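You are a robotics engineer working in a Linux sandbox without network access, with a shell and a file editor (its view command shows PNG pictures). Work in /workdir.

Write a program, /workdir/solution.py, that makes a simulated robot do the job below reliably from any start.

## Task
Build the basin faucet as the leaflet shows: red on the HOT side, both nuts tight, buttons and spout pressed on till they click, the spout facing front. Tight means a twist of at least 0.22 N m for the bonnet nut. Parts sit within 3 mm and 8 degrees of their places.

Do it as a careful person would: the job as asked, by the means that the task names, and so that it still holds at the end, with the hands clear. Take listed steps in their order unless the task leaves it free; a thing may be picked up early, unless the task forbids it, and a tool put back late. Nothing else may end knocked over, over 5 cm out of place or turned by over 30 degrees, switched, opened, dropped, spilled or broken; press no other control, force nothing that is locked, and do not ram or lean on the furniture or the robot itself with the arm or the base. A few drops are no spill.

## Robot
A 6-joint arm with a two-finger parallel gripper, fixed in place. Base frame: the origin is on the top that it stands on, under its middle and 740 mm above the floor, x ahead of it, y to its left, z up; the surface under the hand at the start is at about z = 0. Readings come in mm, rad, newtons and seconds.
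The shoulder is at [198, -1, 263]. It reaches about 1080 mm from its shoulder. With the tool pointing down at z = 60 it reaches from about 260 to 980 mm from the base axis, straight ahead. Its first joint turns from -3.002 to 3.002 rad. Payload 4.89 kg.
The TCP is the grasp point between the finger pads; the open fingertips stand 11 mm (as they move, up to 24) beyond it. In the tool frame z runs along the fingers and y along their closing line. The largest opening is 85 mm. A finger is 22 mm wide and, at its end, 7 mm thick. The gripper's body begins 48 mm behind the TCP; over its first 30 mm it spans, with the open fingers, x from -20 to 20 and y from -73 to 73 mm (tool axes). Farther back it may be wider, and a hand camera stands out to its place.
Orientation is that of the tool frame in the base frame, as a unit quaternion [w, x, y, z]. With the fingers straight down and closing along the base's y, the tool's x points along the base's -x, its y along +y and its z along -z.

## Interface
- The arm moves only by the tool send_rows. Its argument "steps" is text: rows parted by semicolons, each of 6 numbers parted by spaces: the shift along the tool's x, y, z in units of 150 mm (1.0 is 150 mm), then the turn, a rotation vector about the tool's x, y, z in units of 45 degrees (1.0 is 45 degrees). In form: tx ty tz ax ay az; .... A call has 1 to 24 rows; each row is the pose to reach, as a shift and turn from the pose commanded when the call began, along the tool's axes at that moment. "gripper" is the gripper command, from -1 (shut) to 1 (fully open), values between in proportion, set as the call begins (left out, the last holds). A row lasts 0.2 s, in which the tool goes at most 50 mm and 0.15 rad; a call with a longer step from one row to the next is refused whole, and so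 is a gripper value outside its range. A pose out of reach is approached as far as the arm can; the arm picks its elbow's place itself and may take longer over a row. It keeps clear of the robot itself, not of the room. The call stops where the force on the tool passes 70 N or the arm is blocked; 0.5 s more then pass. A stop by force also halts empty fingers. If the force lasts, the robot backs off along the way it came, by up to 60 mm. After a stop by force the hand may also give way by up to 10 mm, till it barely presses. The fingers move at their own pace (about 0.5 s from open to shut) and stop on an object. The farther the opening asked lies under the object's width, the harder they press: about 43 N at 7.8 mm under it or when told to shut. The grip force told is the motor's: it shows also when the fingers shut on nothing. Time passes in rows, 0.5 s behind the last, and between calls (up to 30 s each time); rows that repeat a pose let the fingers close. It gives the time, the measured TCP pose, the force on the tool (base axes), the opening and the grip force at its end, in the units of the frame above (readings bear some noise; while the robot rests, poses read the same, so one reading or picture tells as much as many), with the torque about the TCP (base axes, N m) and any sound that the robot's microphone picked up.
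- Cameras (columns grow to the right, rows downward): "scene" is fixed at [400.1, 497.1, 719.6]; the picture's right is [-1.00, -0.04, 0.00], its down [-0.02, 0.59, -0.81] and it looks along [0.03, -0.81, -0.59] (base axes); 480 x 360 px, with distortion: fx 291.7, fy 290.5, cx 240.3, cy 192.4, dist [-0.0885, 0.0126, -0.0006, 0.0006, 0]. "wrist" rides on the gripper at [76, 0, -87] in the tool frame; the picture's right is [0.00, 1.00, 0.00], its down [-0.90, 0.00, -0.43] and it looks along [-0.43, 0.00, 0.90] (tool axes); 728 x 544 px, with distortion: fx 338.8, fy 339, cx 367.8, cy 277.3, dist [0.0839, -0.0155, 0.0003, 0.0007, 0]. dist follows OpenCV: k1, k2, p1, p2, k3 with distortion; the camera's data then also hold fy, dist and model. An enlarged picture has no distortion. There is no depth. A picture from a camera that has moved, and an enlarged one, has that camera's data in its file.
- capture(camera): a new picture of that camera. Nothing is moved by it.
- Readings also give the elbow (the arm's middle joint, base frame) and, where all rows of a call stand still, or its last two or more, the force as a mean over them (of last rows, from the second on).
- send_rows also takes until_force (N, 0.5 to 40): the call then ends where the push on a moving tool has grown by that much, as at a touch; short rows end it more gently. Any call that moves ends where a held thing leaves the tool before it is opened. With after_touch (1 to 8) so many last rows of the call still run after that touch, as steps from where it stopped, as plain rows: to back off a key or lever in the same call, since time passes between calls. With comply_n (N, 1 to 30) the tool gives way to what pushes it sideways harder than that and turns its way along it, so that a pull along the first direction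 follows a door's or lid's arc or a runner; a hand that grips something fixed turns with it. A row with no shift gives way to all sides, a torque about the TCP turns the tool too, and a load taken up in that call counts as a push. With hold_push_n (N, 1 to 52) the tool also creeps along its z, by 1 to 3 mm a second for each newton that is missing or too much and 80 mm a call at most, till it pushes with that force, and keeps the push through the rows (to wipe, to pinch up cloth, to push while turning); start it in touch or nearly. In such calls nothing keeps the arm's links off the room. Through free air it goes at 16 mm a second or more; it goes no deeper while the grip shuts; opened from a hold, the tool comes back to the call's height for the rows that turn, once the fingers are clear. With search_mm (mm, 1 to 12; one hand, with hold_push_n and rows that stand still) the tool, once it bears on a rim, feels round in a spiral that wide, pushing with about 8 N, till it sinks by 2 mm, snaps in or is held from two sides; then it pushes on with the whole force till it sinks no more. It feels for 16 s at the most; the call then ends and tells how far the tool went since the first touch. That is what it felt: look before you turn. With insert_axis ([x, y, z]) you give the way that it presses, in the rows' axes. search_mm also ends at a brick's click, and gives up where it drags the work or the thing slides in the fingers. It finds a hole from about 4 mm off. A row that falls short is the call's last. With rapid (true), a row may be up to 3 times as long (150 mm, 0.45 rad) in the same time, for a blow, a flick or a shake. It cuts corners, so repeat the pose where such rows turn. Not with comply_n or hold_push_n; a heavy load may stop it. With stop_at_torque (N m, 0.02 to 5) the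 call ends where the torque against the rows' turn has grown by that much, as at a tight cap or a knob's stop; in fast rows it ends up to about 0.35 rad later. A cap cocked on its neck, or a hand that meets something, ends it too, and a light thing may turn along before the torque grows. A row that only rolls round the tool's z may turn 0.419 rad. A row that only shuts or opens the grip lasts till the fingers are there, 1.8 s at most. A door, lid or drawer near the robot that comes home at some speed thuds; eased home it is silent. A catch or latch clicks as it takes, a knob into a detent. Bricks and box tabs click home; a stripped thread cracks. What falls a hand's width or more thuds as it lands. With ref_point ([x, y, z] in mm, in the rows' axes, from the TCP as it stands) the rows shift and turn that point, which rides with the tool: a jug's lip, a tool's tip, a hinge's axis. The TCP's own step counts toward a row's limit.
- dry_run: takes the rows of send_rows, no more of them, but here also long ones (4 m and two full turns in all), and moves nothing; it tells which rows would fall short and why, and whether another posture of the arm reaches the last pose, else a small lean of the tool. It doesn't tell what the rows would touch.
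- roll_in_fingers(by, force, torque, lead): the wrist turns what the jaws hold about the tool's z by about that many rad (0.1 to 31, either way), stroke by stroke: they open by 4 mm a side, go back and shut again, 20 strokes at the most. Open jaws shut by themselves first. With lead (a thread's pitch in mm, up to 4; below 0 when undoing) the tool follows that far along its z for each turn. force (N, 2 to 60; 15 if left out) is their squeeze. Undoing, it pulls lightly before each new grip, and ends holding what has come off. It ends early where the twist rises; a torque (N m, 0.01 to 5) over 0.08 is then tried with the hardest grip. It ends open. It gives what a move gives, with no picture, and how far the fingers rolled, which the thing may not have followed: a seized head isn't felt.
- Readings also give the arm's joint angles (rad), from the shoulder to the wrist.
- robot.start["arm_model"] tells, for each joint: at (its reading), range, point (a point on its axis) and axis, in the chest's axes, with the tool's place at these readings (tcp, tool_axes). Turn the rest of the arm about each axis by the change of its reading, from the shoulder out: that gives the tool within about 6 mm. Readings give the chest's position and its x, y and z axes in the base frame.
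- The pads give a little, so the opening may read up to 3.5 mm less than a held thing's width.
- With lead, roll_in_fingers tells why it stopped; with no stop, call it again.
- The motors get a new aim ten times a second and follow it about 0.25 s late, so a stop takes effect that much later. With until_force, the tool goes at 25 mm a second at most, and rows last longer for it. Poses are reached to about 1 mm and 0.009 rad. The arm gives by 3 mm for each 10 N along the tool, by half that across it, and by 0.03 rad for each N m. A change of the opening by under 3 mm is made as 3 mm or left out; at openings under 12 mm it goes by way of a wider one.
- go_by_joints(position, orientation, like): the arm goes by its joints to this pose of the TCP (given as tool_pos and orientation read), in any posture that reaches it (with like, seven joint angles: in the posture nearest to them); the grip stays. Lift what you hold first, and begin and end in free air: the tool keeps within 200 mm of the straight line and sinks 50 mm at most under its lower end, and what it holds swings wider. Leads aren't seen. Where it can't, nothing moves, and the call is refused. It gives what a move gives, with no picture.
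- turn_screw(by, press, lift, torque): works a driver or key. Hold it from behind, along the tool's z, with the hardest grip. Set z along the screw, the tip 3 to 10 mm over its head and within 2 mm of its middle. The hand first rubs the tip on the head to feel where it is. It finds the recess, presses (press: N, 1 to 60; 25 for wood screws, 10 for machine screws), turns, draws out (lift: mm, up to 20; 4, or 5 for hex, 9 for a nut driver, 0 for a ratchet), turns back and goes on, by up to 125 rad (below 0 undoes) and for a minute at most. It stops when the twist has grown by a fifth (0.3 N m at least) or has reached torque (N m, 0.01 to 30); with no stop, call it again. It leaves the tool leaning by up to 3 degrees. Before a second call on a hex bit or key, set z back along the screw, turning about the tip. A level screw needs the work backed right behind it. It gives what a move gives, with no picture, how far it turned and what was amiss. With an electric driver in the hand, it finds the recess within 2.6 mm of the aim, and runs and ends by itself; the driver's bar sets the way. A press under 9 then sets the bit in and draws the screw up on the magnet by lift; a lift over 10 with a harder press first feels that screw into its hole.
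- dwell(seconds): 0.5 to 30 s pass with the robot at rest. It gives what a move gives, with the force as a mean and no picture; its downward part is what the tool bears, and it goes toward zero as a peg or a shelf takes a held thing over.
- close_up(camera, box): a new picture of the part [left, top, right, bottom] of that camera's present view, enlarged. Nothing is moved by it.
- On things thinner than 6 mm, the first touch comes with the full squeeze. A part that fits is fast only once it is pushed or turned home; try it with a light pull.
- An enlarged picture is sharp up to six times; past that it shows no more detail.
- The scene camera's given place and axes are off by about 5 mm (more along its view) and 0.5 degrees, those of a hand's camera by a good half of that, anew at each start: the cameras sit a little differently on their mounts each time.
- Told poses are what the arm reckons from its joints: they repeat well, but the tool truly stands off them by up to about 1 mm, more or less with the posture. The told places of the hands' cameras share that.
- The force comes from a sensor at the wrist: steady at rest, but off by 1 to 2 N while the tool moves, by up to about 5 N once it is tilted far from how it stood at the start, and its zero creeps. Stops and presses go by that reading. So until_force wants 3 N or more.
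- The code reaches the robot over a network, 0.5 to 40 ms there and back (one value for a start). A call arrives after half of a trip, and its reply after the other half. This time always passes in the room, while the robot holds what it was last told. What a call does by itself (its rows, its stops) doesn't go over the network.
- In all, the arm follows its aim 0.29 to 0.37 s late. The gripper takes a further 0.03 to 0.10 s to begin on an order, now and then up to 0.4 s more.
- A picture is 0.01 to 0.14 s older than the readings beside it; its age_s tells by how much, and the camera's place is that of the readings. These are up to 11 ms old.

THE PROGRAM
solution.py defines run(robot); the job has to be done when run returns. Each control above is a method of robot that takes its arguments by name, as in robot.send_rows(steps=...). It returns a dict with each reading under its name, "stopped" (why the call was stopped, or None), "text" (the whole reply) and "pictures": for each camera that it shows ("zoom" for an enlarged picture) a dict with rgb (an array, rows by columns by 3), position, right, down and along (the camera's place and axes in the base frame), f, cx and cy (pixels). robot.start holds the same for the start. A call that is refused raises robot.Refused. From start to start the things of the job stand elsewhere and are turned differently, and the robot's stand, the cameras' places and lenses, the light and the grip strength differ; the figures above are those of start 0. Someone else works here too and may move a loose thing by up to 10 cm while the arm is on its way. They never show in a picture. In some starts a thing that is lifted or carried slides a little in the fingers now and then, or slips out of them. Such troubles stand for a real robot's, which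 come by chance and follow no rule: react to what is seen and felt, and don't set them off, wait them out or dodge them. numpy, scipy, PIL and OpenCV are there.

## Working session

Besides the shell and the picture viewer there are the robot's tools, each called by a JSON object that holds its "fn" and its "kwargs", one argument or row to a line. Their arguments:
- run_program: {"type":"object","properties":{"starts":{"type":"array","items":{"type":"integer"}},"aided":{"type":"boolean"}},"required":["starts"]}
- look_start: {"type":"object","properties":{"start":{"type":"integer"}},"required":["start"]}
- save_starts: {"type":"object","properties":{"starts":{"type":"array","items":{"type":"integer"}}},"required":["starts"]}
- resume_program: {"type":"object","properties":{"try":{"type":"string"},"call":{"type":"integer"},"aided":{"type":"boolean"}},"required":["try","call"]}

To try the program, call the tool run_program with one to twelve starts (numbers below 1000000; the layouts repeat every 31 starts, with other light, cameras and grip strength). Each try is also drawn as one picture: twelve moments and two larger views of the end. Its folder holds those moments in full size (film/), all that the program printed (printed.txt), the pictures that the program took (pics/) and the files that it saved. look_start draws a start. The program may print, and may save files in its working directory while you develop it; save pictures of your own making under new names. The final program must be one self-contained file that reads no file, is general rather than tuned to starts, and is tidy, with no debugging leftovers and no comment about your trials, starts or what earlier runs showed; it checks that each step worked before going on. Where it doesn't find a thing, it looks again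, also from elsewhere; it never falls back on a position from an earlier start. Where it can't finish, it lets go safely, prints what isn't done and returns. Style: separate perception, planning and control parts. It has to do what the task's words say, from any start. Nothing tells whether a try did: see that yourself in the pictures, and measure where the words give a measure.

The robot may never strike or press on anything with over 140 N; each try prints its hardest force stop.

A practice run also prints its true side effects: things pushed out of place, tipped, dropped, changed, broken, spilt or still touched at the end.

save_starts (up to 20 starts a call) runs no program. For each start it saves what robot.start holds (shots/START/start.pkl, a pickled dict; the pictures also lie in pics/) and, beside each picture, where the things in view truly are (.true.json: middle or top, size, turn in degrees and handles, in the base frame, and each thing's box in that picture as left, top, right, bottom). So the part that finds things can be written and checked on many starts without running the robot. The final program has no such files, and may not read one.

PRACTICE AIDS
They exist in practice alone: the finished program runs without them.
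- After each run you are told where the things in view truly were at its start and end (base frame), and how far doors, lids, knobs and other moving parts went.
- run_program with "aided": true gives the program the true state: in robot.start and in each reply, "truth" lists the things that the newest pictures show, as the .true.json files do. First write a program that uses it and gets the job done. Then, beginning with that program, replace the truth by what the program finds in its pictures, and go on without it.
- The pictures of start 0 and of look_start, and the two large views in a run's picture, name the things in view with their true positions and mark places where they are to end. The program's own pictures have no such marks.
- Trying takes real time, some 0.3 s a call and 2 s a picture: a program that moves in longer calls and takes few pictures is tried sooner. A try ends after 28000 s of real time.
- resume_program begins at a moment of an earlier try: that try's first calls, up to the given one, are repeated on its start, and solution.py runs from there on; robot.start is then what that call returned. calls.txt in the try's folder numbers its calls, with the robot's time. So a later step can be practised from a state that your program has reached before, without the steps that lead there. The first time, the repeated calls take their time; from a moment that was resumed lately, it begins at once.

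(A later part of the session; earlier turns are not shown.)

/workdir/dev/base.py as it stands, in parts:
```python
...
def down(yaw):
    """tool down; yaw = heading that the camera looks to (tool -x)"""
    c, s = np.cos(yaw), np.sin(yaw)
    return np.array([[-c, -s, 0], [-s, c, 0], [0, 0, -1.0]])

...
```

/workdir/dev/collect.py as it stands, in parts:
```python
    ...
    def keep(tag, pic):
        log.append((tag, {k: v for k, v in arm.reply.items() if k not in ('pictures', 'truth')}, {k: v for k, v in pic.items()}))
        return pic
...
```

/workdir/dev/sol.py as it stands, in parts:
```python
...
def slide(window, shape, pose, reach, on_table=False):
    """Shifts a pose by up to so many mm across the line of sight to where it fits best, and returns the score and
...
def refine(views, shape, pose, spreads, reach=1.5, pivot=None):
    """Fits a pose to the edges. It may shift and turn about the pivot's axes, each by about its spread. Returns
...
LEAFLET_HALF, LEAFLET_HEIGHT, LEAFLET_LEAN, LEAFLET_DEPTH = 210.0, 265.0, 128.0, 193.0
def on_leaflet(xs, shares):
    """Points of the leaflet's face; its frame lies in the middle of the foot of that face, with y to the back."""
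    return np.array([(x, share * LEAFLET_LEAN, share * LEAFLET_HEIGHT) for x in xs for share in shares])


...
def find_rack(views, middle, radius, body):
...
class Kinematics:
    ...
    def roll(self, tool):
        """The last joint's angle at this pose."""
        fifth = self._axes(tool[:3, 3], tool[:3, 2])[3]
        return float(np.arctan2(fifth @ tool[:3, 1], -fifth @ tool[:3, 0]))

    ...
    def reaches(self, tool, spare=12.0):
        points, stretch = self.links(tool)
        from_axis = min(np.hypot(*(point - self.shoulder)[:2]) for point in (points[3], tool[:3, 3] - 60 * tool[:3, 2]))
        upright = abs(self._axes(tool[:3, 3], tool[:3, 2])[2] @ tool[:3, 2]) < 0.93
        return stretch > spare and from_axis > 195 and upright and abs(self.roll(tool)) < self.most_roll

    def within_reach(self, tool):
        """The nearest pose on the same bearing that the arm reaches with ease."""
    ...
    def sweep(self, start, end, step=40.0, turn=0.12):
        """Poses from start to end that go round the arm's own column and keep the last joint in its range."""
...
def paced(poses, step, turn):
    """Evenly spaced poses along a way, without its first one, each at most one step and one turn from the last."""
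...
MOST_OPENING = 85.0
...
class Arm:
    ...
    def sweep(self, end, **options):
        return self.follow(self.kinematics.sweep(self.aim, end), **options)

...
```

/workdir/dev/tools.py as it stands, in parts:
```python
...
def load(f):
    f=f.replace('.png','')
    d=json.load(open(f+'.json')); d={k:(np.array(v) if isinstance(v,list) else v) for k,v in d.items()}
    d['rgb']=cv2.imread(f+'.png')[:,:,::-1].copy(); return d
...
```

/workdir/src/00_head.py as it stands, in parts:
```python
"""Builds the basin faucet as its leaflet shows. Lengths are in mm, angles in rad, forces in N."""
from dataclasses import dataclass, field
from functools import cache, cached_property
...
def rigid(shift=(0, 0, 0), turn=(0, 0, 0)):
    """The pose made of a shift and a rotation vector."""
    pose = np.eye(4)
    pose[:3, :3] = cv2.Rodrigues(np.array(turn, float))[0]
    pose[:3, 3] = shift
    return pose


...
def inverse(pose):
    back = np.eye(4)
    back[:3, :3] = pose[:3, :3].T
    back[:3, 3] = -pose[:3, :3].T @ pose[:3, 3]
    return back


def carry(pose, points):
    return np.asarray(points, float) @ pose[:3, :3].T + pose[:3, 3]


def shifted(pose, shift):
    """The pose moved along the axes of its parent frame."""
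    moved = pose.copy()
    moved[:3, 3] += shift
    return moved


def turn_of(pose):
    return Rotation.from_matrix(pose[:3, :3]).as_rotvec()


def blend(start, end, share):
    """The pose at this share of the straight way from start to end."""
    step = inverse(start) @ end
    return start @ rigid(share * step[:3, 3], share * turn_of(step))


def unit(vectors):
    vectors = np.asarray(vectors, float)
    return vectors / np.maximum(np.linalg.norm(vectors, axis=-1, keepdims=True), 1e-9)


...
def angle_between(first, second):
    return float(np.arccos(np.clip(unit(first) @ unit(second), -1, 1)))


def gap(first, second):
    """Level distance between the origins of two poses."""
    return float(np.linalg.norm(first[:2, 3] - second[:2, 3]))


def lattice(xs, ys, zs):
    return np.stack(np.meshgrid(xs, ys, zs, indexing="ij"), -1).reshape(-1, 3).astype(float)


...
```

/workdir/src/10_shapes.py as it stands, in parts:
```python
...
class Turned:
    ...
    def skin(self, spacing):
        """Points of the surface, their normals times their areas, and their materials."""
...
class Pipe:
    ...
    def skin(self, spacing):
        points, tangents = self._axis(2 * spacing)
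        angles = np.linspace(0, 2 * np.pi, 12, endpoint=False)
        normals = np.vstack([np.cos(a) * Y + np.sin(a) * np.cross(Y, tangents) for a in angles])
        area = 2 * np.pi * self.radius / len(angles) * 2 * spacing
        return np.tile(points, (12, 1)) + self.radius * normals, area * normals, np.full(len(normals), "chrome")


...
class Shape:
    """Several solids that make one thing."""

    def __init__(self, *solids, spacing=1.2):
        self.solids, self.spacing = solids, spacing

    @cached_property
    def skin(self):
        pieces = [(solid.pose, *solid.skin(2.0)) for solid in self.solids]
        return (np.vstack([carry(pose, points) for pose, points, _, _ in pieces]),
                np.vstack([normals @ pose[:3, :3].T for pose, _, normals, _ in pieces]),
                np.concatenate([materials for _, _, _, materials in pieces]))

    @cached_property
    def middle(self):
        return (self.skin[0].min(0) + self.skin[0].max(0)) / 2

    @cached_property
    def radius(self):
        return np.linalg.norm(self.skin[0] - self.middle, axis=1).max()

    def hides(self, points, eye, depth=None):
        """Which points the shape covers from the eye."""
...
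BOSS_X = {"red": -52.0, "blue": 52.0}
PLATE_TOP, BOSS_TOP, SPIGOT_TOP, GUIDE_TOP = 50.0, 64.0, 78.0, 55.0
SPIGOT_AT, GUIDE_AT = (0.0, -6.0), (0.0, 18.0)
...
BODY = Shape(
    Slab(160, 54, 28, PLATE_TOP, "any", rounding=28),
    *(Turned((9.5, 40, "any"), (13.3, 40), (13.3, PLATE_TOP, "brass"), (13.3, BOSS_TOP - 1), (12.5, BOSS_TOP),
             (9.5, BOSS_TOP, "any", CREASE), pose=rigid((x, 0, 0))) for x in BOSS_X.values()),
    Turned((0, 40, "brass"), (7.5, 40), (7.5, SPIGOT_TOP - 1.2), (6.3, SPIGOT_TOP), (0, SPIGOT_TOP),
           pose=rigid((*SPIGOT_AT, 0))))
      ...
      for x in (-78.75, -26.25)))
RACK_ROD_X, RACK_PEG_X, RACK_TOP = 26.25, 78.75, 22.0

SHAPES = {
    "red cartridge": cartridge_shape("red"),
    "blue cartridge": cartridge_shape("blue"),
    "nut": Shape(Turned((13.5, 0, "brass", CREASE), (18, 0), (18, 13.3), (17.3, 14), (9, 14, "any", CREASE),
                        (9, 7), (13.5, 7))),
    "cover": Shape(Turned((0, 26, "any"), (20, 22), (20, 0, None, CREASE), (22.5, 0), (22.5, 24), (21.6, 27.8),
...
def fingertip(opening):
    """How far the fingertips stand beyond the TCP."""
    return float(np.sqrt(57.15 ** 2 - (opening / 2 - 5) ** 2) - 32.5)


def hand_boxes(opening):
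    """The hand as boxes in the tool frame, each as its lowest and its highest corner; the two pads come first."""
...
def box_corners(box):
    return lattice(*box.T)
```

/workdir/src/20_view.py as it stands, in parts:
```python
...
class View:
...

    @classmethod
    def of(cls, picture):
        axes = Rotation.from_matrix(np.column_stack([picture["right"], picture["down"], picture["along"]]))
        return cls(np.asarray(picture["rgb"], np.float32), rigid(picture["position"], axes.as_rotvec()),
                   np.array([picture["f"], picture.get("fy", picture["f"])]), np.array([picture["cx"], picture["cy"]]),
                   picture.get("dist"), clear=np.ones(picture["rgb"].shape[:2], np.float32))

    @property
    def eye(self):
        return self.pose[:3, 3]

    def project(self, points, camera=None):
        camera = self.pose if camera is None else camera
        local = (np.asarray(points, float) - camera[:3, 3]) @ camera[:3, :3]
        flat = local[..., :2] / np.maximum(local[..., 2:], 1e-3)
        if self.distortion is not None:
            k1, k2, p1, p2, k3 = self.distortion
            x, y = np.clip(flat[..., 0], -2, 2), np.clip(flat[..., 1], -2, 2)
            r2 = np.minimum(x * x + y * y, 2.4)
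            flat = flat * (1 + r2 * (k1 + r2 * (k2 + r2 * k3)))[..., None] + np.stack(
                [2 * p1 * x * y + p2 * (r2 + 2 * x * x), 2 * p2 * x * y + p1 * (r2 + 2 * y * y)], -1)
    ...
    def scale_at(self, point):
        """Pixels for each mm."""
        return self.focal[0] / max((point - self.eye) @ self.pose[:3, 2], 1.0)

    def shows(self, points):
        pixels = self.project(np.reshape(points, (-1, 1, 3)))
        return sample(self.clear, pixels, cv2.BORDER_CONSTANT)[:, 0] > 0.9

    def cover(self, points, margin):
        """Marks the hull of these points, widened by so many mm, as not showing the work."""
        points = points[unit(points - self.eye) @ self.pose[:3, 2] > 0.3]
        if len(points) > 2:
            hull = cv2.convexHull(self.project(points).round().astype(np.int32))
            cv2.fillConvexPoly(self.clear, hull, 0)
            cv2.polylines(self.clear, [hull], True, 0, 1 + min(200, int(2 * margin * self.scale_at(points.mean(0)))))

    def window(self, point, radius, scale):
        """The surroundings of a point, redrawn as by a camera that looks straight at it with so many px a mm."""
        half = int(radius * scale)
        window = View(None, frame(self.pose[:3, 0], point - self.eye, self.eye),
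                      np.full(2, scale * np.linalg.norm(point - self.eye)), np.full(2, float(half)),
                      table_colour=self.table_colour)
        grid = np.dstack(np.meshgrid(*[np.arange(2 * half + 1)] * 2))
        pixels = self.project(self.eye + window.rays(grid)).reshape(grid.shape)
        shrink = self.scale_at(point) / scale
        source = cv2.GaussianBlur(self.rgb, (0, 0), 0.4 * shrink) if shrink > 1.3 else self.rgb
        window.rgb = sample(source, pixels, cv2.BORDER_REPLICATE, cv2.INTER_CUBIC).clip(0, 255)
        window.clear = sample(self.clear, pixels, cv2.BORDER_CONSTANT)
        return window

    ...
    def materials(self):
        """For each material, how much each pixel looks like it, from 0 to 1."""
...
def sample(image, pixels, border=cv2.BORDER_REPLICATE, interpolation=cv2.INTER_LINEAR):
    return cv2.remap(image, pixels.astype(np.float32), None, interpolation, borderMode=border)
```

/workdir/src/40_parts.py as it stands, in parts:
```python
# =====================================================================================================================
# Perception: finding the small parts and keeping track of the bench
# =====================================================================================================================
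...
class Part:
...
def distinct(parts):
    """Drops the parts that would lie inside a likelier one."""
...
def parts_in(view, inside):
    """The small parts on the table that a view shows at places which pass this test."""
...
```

View /workdir/v/a.png

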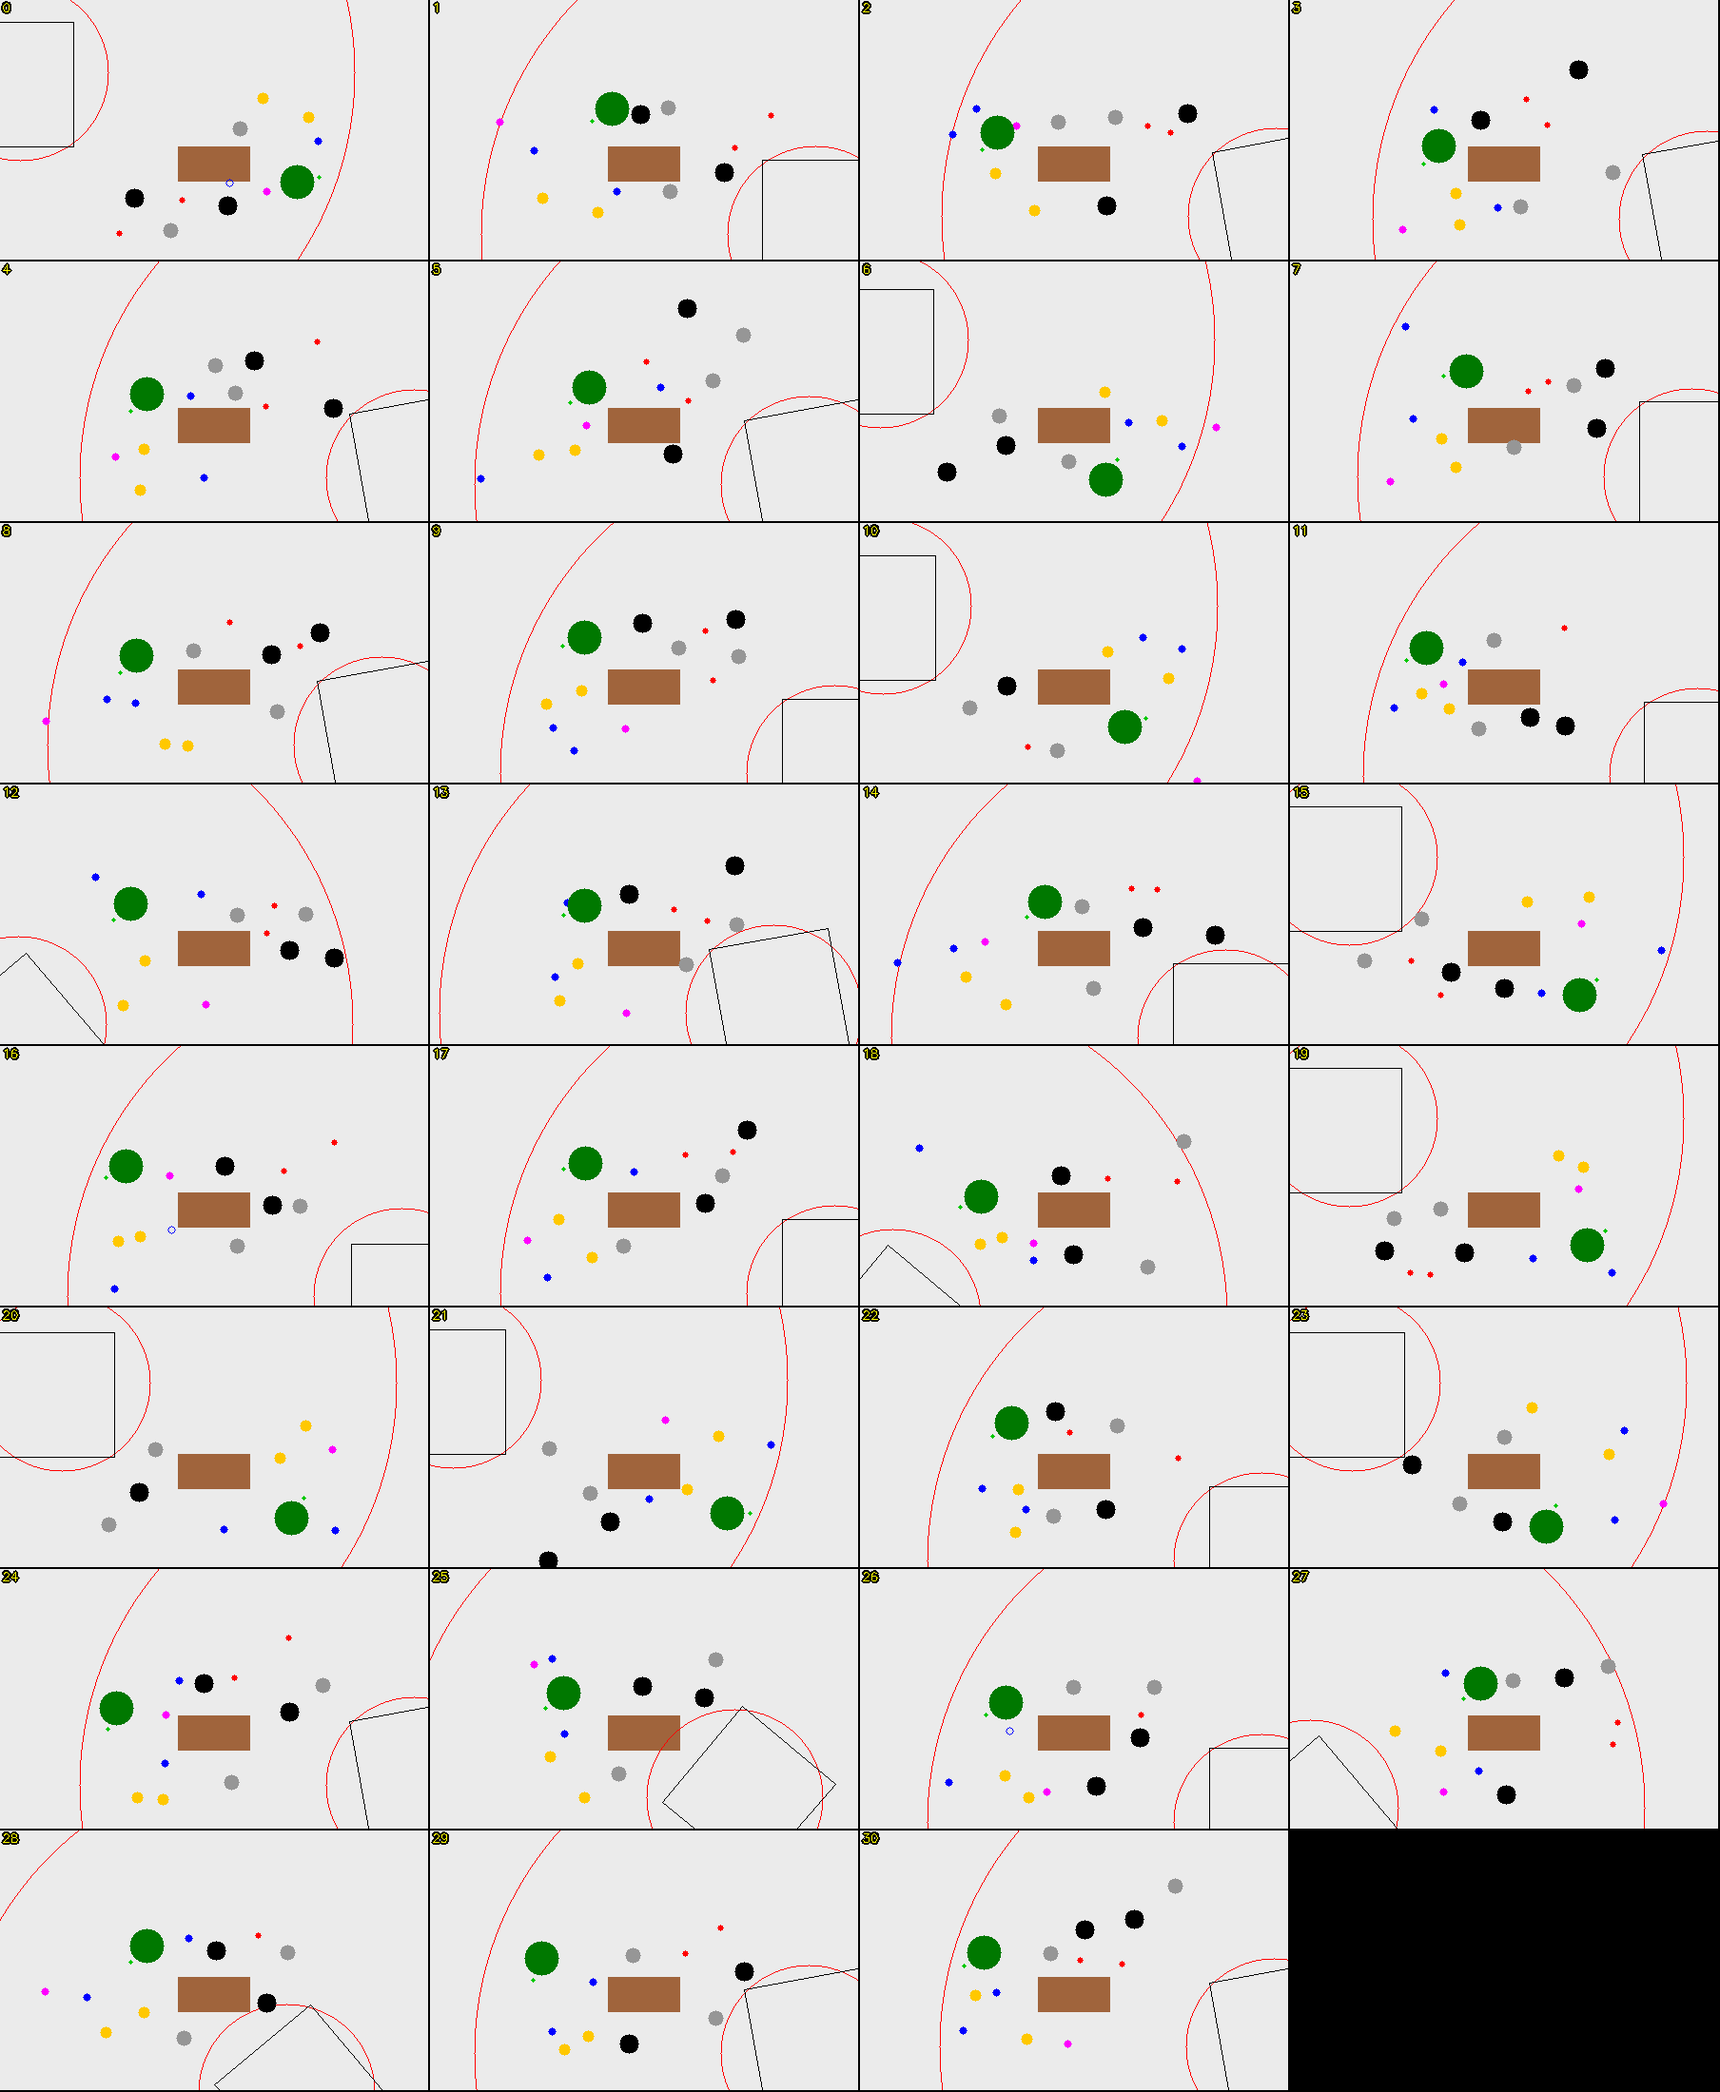

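```bash
cd /workdir && cat > src/45_bench.py <<'E'
# =====================================================================================================================
# Perception: what stands where
# =====================================================================================================================

WOOD_BLOCK = ((-105, -50, 0), (105, 50, 28))
BODY_BLOCKS = (WOOD_BLOCK, ((-80, -27, 28), (80, 27, PLATE_TOP)), ((-121, -12, 0), (121, 12, 4)),
               ((-4, 14, PLATE_TOP), (4, 22, GUIDE_TOP)))
RACK_BLOCK = ((-105, -27.5, 0), (105, 27.5, RACK_TOP))
ROBOT_PLATE = ((-150, -217, 0), (153, 147, 94))
TABLE = np.array([(-640, -330, 0), (640, 455, 0)])  # in the body's frame; a wall rises from its back edge


def block_skin(block, spacing):
    """Points on the top and the sides of a block."""
    low, high = np.array(block, float)
    points = lattice(*(np.linspace(a, b, int((b - a) / spacing) + 2) for a, b in zip(low, high)))
    return points[(points[:, :2] == low[:2]).any(1) | (points == high).any(1)]


def leaflet_skin():
    face = on_leaflet(np.linspace(-LEAFLET_HALF, LEAFLET_HALF, 36), np.linspace(0, 1, 25))
    back = face * [1, 1 - LEAFLET_DEPTH / LEAFLET_LEAN, 1] + LEAFLET_DEPTH * Y
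    return np.vstack([face, back])


class Bench:
    """The large things, the loose parts and the parts that are built in."""

    def __init__(self, body):
        self.body, self.leaflet, self.rack = body, None, None
        self.loose, self.fitted = [], []

    def blocks(self):
        placed = [(self.body, block) for block in BODY_BLOCKS] + [(self.rack, RACK_BLOCK)]
        return [(pose, block) for pose, block in placed if pose is not None]

    def obstacles(self, without=None):
        """Points on everything that the hand must keep clear of, but for the table."""
        (left, _, _), (right, back, _) = TABLE
        clouds = [carry(pose, block_skin(block, 6)) for pose, block in self.blocks()]
        clouds += [carry(self.body, BODY.hull), block_skin(ROBOT_PLATE, 12),
                   carry(self.body, lattice(np.arange(left, right, 25), [back], np.arange(0, 700, 25)))]
        clouds += [part.hull for part in self.loose + self.fitted if part is not without]
        if self.leaflet is not None:
            clouds.append(carry(self.leaflet, leaflet_skin()))
        return np.vstack(clouds)

    def on_table(self, point):
        local = carry(inverse(self.body), point)[:2]
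        return bool((local > TABLE[0, :2]).all() and (local < TABLE[1, :2]).all())

    def blank_out(self, view):
        """Marks all that is neither table nor a small loose part as not showing the work."""
        for pose, block in self.blocks() + [(np.eye(4), ROBOT_PLATE)]:
            view.cover(carry(pose, block_skin(block, 30)), 1)
        for part in self.fitted + [part for part in self.loose if part.kind in RACKED]:
            view.speckle(part.hull, 4)
        view.speckle(carry(self.body, BODY.hull), 4)
        if self.leaflet is not None:
            view.cover(carry(self.leaflet, leaflet_skin()), 4)

    def update(self, view, middle, radius):
        """Takes in what a view shows of the small parts on the table round a place."""
        def inside(point):
            return (self.on_table(point) and np.linalg.norm((point - middle)[:2]) < radius
                    and angle_between(view.eye - point, Z) < 0.95)

        view = view.copy()
        self.blank_out(view)
        for part in self.loose:
            part.score *= 0.9
        self.loose = distinct([part for part in self.loose if not has_gone(view, part)] + parts_in(view, inside))

    def update_rack(self, views, middle, radius):
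        """Finds the rack, and the spout and the rod as far as they are still to be fitted."""
        rack = find_rack(views, middle, radius, self.body)
        if rack is not None:
            self.rack = rack
            wanted = [kind for kind in RACKED if all(part.kind != kind for part in self.fitted)]
            self.loose = [part for part in self.loose if part.kind not in RACKED]
            self.loose += [part_on_rack(views, kind, rack) for kind in wanted]

    def candidates(self, kind):
        return sorted((part for part in self.loose if part.kind == kind), key=lambda part: -part.score)

    def forget(self, part):
        self.loose = [other for other in self.loose if other is not part]


E
python3 - <<'E'
import re
p='/workdir/src/10_shapes.py'; s=open(p).read()
s=s.replace('''    @cached_property
    def middle(self):
        return (self.skin''','''    @cached_property
    def hull(self):
        """The surface thinned out to about one point in each 3 mm."""
        points = self.skin[0]
        return points[np.unique((points / 3).round(), axis=0, return_index=True)[1]]

    @cached_property
    def middle(self):
        return (self.skin''')
s=s.replace('''RACK_ROD_X, RACK_PEG_X, RACK_TOP = 26.25, 78.75, 22.0
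''','''RACK_TOP = 22.0
RACKED = {"spout": (78.75, 0, RACK_TOP), "rod": (26.25, 0, 4)}
''')
open(p,'w').write(s)
p='/workdir/src/20_view.py'; s=open(p).read()
s=s.replace('''    def window(self, point''','''    def speckle(self, points, margin):
        """Marks so many mm round each of these points as not showing the work."""
        points = points[unit(points - self.eye) @ self.pose[:3, 2] > 0.3]
        for point, pixel in zip(points, self.project(points).round().astype(int)):
            cv2.circle(self.clear, tuple(map(int, pixel)), 1 + min(200, int(margin * self.scale_at(point))), 0, -1)

    def copy(self):
        return replace(self, clear=self.clear.copy())

    def window(self, point''')
open(p,'w').write(s)
p='/workdir/src/00_head.py'; s=open(p).read()
s=s.replace('from dataclasses import dataclass, field','from dataclasses import dataclass, replace')
open(p,'w').write(s)
p='/workdir/src/40_parts.py'; s=open(p).read()
s=s.replace('''    @property
    def lean(self):''','''    @property
    def hull(self):
        return carry(self.pose, self.shape.hull)

    @property
    def lean(self):''')
s=s.replace("finding the small parts and keeping track of the bench","finding the parts")
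s=s.rstrip()+'''


def has_gone(view, part):
    """Whether the view shows bare table where the part was."""
    points = carry(part.pose, part.shape.face(carry(inverse(part.pose), view.eye))[0])
    points = points[view.shows(points)]
    return len(points) > 60 and sample(view.materials["table"], view.project(points[None])).mean() > 0.75


def part_on_rack(views, kind, rack):
    """The spout or the rod at its place on the rack, turned and leaning as the views show it."""
    shape, pose = SHAPES[kind], rack @ rigid(RACKED[kind])
    views = [view for view in views if view.shows(carry(pose, shape.hull)).mean() > 0.3]
    if kind == "spout":
        windows = [view.window(carry(pose, 90 * Z), 130, 1.2) for view in views]
        pose = max((pose @ rigid(turn=angle * Z) @ rigid(turn=0.04 * Y) for angle in np.radians(np.arange(0, 360, 6))),
                   key=lambda pose: sum(slide(window, shape, pose, 3)[0] for window in windows))
    score = 0.0
    for reach in (5, 2) if views else ():
        score, pose = refine(views, shape, pose, (2, 2, 0.3, 0.05, 0.05, 0.1 if kind == "spout" else 1e-4), reach, pose)
    return Part(kind, pose, score)


def pinpoint(view, part):
    """The part as a close view shows it, near where it is expected."""
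    spin = 0.1 if part.kind == "handle" or part.lean > 0.5 else 1e-4
    rough = slide(view.window(part.middle, part.shape.radius + 14, 3.0), part.shape, part.pose, 6)[1]
    fits = [refine([view], part.shape, rough, (2, 2, 0.01, 1e-4, 1e-4, spin))]
    if fits[0][0] < 0.75:
        foot = rigid(rough[:3, 3])
        score, pose = refine([view], part.shape, rough, (2, 2, 0.5, 0.1, 0.1, spin), 3.0, foot)
        fits.append((score - 0.1, pose))
    score, pose = max(fits, key=lambda fit: fit[0])
    return Part(part.kind, pose, score)


'''
open(p,'w').write(s)
E
cat > src/55_planning.py <<'E'
# =====================================================================================================================
# Planning: keeping clear of things
# =====================================================================================================================

FINGER_ROOM, HAND_ROOM, LINK_ROOM, LINK_RADIUS = 8.0, 20.0, 40.0, 62.0
TOO_CROWDED = 50.0


class Space:
    """Tells how near the hand, its load and the arm's last links come to the obstacles and the table."""

    def __init__(self, points, kinematics):
        self.points, self.kinematics = points, kinematics
        self.high = points[points[:, 2] > 80]

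    def room(self, tool, opening, load=None):
        """For each piece, its distance from the nearest thing as a share of the distance that it should keep."""
        boxes = hand_boxes(opening)
        if load is not None:
            boxes = np.concatenate([boxes, [[load.hull.min(0), load.hull.max(0)]]])
        wanted = np.where(np.arange(len(boxes)) < FINGER_BOXES, FINGER_ROOM, HAND_ROOM)
        wanted[len(hand_boxes(opening)):] = FINGER_ROOM
        local = carry(inverse(tool), self.points)
        local = local[((local > boxes.min((0, 1)) - 45) & (local < boxes.max((0, 1)) + 45)).all(1)]
        outside = np.maximum(boxes[:, :1] - local, local - boxes[:, 1:])
        apart = (np.linalg.norm(np.maximum(outside, 0), axis=2) + np.minimum(outside.max(2), 0)).min(1, initial=45)
        lowest = tool[2, 3] + (boxes * tool[2, :3]).min(1).sum(1)
        links = self.kinematics.links(tool)[0]
        along = np.vstack([np.linspace(a, b, 6) for a, b in zip(links, [*links[1:], carry(tool, -170 * Z)])])
        arm = min(cdist(along, self.high).min(initial=1e3), along[:, 2].min()) - LINK_RADIUS
        return np.r_[np.minimum(apart, lowest) / wanted, arm / LINK_ROOM]

    def crowding(self, tools, opening):
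        """A cost that is nil in the open and TOO_CROWDED or more where the hand touches or the arm can't reach."""
        if not all(self.kinematics.reaches(tool) for tool in tools):
            return np.inf
        room = np.min([self.room(tool, opening) for tool in tools], 0)
        return float((np.clip(1 - room, 0, None) ** 2).sum() + TOO_CROWDED * (room.min() < 0.1))

    def hides(self, point, eye):
        """Whether something stands in the way from the eye to a point."""
        return bool(cdist(np.linspace(point + 25 * unit(eye - point), eye, 30), self.points).min() < 7)

    def route(self, start, end, opening, load=None):
        """Poses from start to end: up, across at the lowest height that keeps well clear, and down."""
        kinematics, options = self.kinematics, []
        if gap(start, end) < 12 and np.linalg.norm(turn_of(inverse(start) @ end)) < 0.12:
            return paced([start, end], 35, 0.12)
        for height in np.arange(max(start[2, 3], end[2, 3]), 480, 25) if max(start[2, 3], end[2, 3]) < 480 else [480]:
            first, last = (kinematics.within_reach(shifted(pose, (height - pose[2, 3]) * Z)) for pose in (start, end))
            across = [first] + kinematics.sweep(first, last, 20, 0.15)
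            room = min(self.room(tool, opening, load).min() for tool in across)
            options.append((min(room, 1.5) - height / 1e4, [start] + across + [end]))
            if room > 1.5:
                break
        start, *across, end = max(options, key=lambda option: option[0])[1]
        legs = [start, across[0]], across, [across[-1], end]
        return [pose for leg in legs for pose in paced(leg, 40 if load is None else 30, 0.13)]


# =====================================================================================================================
# Planning: where the parts belong and how they are taken and set down
# =====================================================================================================================

ANY_SPIN = tuple(np.radians(np.arange(0, 360, 15)))
QUARTERS = tuple(np.radians([0, 90, 180, 270]))
TILTS = np.radians([0, 12, 24, 36, 45, 54])
UPSIDE_DOWN = rigid(turn=np.pi * Y)


@dataclass(frozen=True)
class Seat:
    """A part's place in the body's frame, the turns that it may have there, and the height it is lowered from."""
    name: str
    kind: str
    at: tuple
    spins: tuple = ANY_SPIN
    hover: float = 127.0

    def poses(self, body):
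        return [body @ rigid(self.at, spin * Z) for spin in self.spins]


def on_both_sides(kind, height, **details):
    return [Seat(f"{kind.format(colour)} on the {side} side", kind.format(colour), (BOSS_X[colour], 0, height), **details)
            for colour, side in (("red", "HOT"), ("blue", "COLD"))]


LEAFLET_STEPS = (
    *on_both_sides("{} cartridge", 38, hover=82),
    *on_both_sides("nut", 57),
    *on_both_sides("cover", 50),
    *on_both_sides("handle", 84, spins=QUARTERS),
    *on_both_sides("{} button", 102),
    Seat("spout seal", "seal", (*SPIGOT_AT, 50)),
    Seat("spout", "spout", (*SPIGOT_AT, 59), spins=(-np.pi / 2,)),
    Seat("lift rod", "rod", (*GUIDE_AT, 28)),
)


@dataclass(frozen=True)
class Band:
    """Where the pads can take a part: the spot between them, the width there, and how far the tips reach past it."""
    spot: tuple
    width: float
    depth: float
    spins: tuple = ANY_SPIN
    drawback: float = 0.0


CARTRIDGE_BANDS = (Band((0, 0, 38), 17, 7), Band((0, 0, 62), 8, 9, drawback=3), Band((0, 0, 15), 18, 6, drawback=3))
BANDS = {
    "red cartridge": CARTRIDGE_BANDS,
    "blue cartridge": CARTRIDGE_BANDS,
    "nut": (Band((0, 0, 7), 36, 5),),
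    "cover": (Band((0, 0, 13), 45, 9),),
    "handle": (Band((0, 0, 9.5), 37, 6.5, tuple(np.add(QUARTERS, np.pi / 4))),),
    "red button": (Band((0, 0, 7), 18, 4),),
    "blue button": (Band((0, 0, 7), 18, 4),),
    "seal": (Band((0, 0, 5), 25, 2.8),),
    "spout": (Band((3, 0, 100), 16, 6.5, (0.0,)), Band((3, 0, 100), 16, 6.5, (np.pi,), 2),
              Band((0, 0, 80), 16, 6, (np.pi / 2, -np.pi / 2), 4)),
    "rod": (Band((0, 0, 109), 13, 14),),
}


@dataclass
class Grasp:
    """The tool's pose in a part's frame, the part's width there and the opening with which the hand comes."""
    pose: np.ndarray
    width: float
    cost: float
    opening: float = MOST_OPENING


def grasps_of(part, tilt):
    """The grasps that lean so far from the part's axis, with level fingertips that stay above the ground."""
    ground = part.hull[:, 2].min()
    for band in BANDS[part.kind]:
        for spin, lean, aside in product(band.spins, {tilt, -tilt}, (0, 6, -6) if tilt else (0,)):
            pose = rigid(band.spot, spin * Z) @ rigid(turn=lean * Y) @ UPSIDE_DOWN
            rise_x, rise_y, rise_z, height = (part.pose @ pose)[2]
            if rise_z < -0.55 and abs(rise_y) < 0.2:
                spare = height - ground - 1.8 + aside * rise_x - 11 * abs(rise_x) - (band.width / 2 + 7) * abs(rise_y)
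                depth = min(band.depth, spare / -rise_z)
                if depth > 1:
                    cost = band.drawback + 6 * tilt + 2 * (1 - depth / band.depth) + abs(aside) / 12
                    yield Grasp(pose @ rigid((aside, 0, depth - fingertip(band.width))), band.width, cost)


def standoff(tool, part, room=25.0):
    """The tool drawn back along its axis till the fingertips are so far clear of the part."""
    return tool @ rigid((0, 0, min(0.0, carry(inverse(tool), part.hull)[:, 2].min() - fingertip(10) - room)))


def best_opening(space, tool, part, width):
    """The cost of bringing the open hand round a part or taking it away, and the best opening for that."""
    outer = standoff(tool, part)
    way = [blend(tool, outer, share) for share in (0, 0.33, 0.67, 1)]
    own = Space(part.hull, space.kinematics)
    best = np.inf, MOST_OPENING
    if space.crowding([tool], width) < TOO_CROWDED:
        for margin in (9, 6, 4, 2.5):
            opening = width + 2 * margin
            cost = space.crowding(way, opening) + 2 * (1 - margin / 9) ** 2
            if min(own.room(pose, opening).min() for pose in way) > 0.1:
                best = min(best, (cost, opening))
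    return best


def rise_over(tool, kinematics):
    """Poses on the way up from a tool pose."""
    return [kinematics.within_reach(shifted(tool, height * Z)) for height in (30, 60, 90, 130, 170)]


@dataclass
class Placing:
    """Where a held part is to go, and the opening that lets go of it there."""
    pose: np.ndarray
    cost: float
    opening: float


def plan_placing(space, load, width, targets, roll):
    """The best of the target poses for a part that is held so; None if there is no room at any."""
    options = []
    for target in targets:
        tool = target @ inverse(load.pose)
        if tool[2, 2] < -0.55:
            options.append((space.crowding([tool], width) + 0.1 * abs(space.kinematics.roll(tool) - roll), target, tool))
    placings = []
    for cost, target, tool in sorted(options, key=lambda option: option[0])[:4]:
        release, opening = best_opening(space, tool, Part(load.kind, target), width)
        cost += release + (space.crowding(rise_over(tool, space.kinematics), opening) if cost < TOO_CROWDED else 0)
        placings.append(Placing(target, cost, opening))
    return min((placing for placing in placings if placing.cost < TOO_CROWDED), key=lambda p: p.cost, default=None)


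def table_places(space, bench, load, width, near, lean):
    """Poses at a free spot of the table in which a held part can be let go, leaning so far."""
    spots = carry(bench.body, lattice(np.arange(-400, 401, 40), np.arange(-240, 161, 40), [0]))
    free = np.minimum(cdist(spots[:, :2], space.points[::3, :2]).min(1), 130)
    out = np.linalg.norm((spots - space.kinematics.shoulder)[:, :2], axis=1)
    spot = spots[np.argmax(4 * free - np.linalg.norm(spots - near, axis=1) - 5 * np.maximum(np.abs(out - 560) - 110, 0))]
    places = []
    for axis in unit([np.cross(load.pose[:3, 2], Y)[[0, 1, 2]] * 0 + carry(inverse(load.pose), [Y, 0 * Y]).T @ [1, -1]] * 1) * [[1], [-1]] if lean else [Y]:
        pose = rigid(turn=lean * unit(axis * [1, 1, 0]))
        tips = carry(pose @ inverse(load.pose), np.vstack([box_corners(box) for box in hand_boxes(width)[:2]]))
        lift = max(-carry(pose, load.shape.hull)[:, 2].min(), 1.8 - tips[:, 2].min())
        places += [rigid(spot + lift * Z, spin * Z) @ pose for spin in ANY_SPIN]
    return places


def plan_grasps(space, bench, part, seat, roll):
    """The grasps by which a part can be taken and brought to its seat, or failing that nearer to standing upright
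    on the table; the best first."""
    usable = []
    for tilt in TILTS if part.lean < 2.2 else np.pi - TILTS:
        options = []
        for grasp in grasps_of(part, tilt):
            tool = part.pose @ grasp.pose
            grasp.cost += space.crowding([tool], grasp.width + 8) + 0.1 * abs(space.kinematics.roll(tool) - roll)
            options.append(grasp)
        for grasp in sorted(options, key=lambda grasp: grasp.cost)[:8]:
            tool = part.pose @ grasp.pose
            cost, grasp.opening = best_opening(space, tool, part, grasp.width)
            if grasp.cost + cost < TOO_CROWDED:
                outer = standoff(tool, part)
                grasp.cost += cost + space.crowding(rise_over(tool, space.kinematics) + rise_over(outer, space.kinematics), grasp.opening)
                grasp.cost += 2 * space.hides(part.middle, carry(outer, CAMERA_AT))
                usable.append(grasp)
        if min((grasp.cost for grasp in usable), default=np.inf) < 6 * tilt + 4 and part.lean < 0.3:
            break
    return sorted((grasp for grasp in usable if grasp.cost < TOO_CROWDED), key=lambda grasp: grasp.cost)


E
```

```text
(no output)
```

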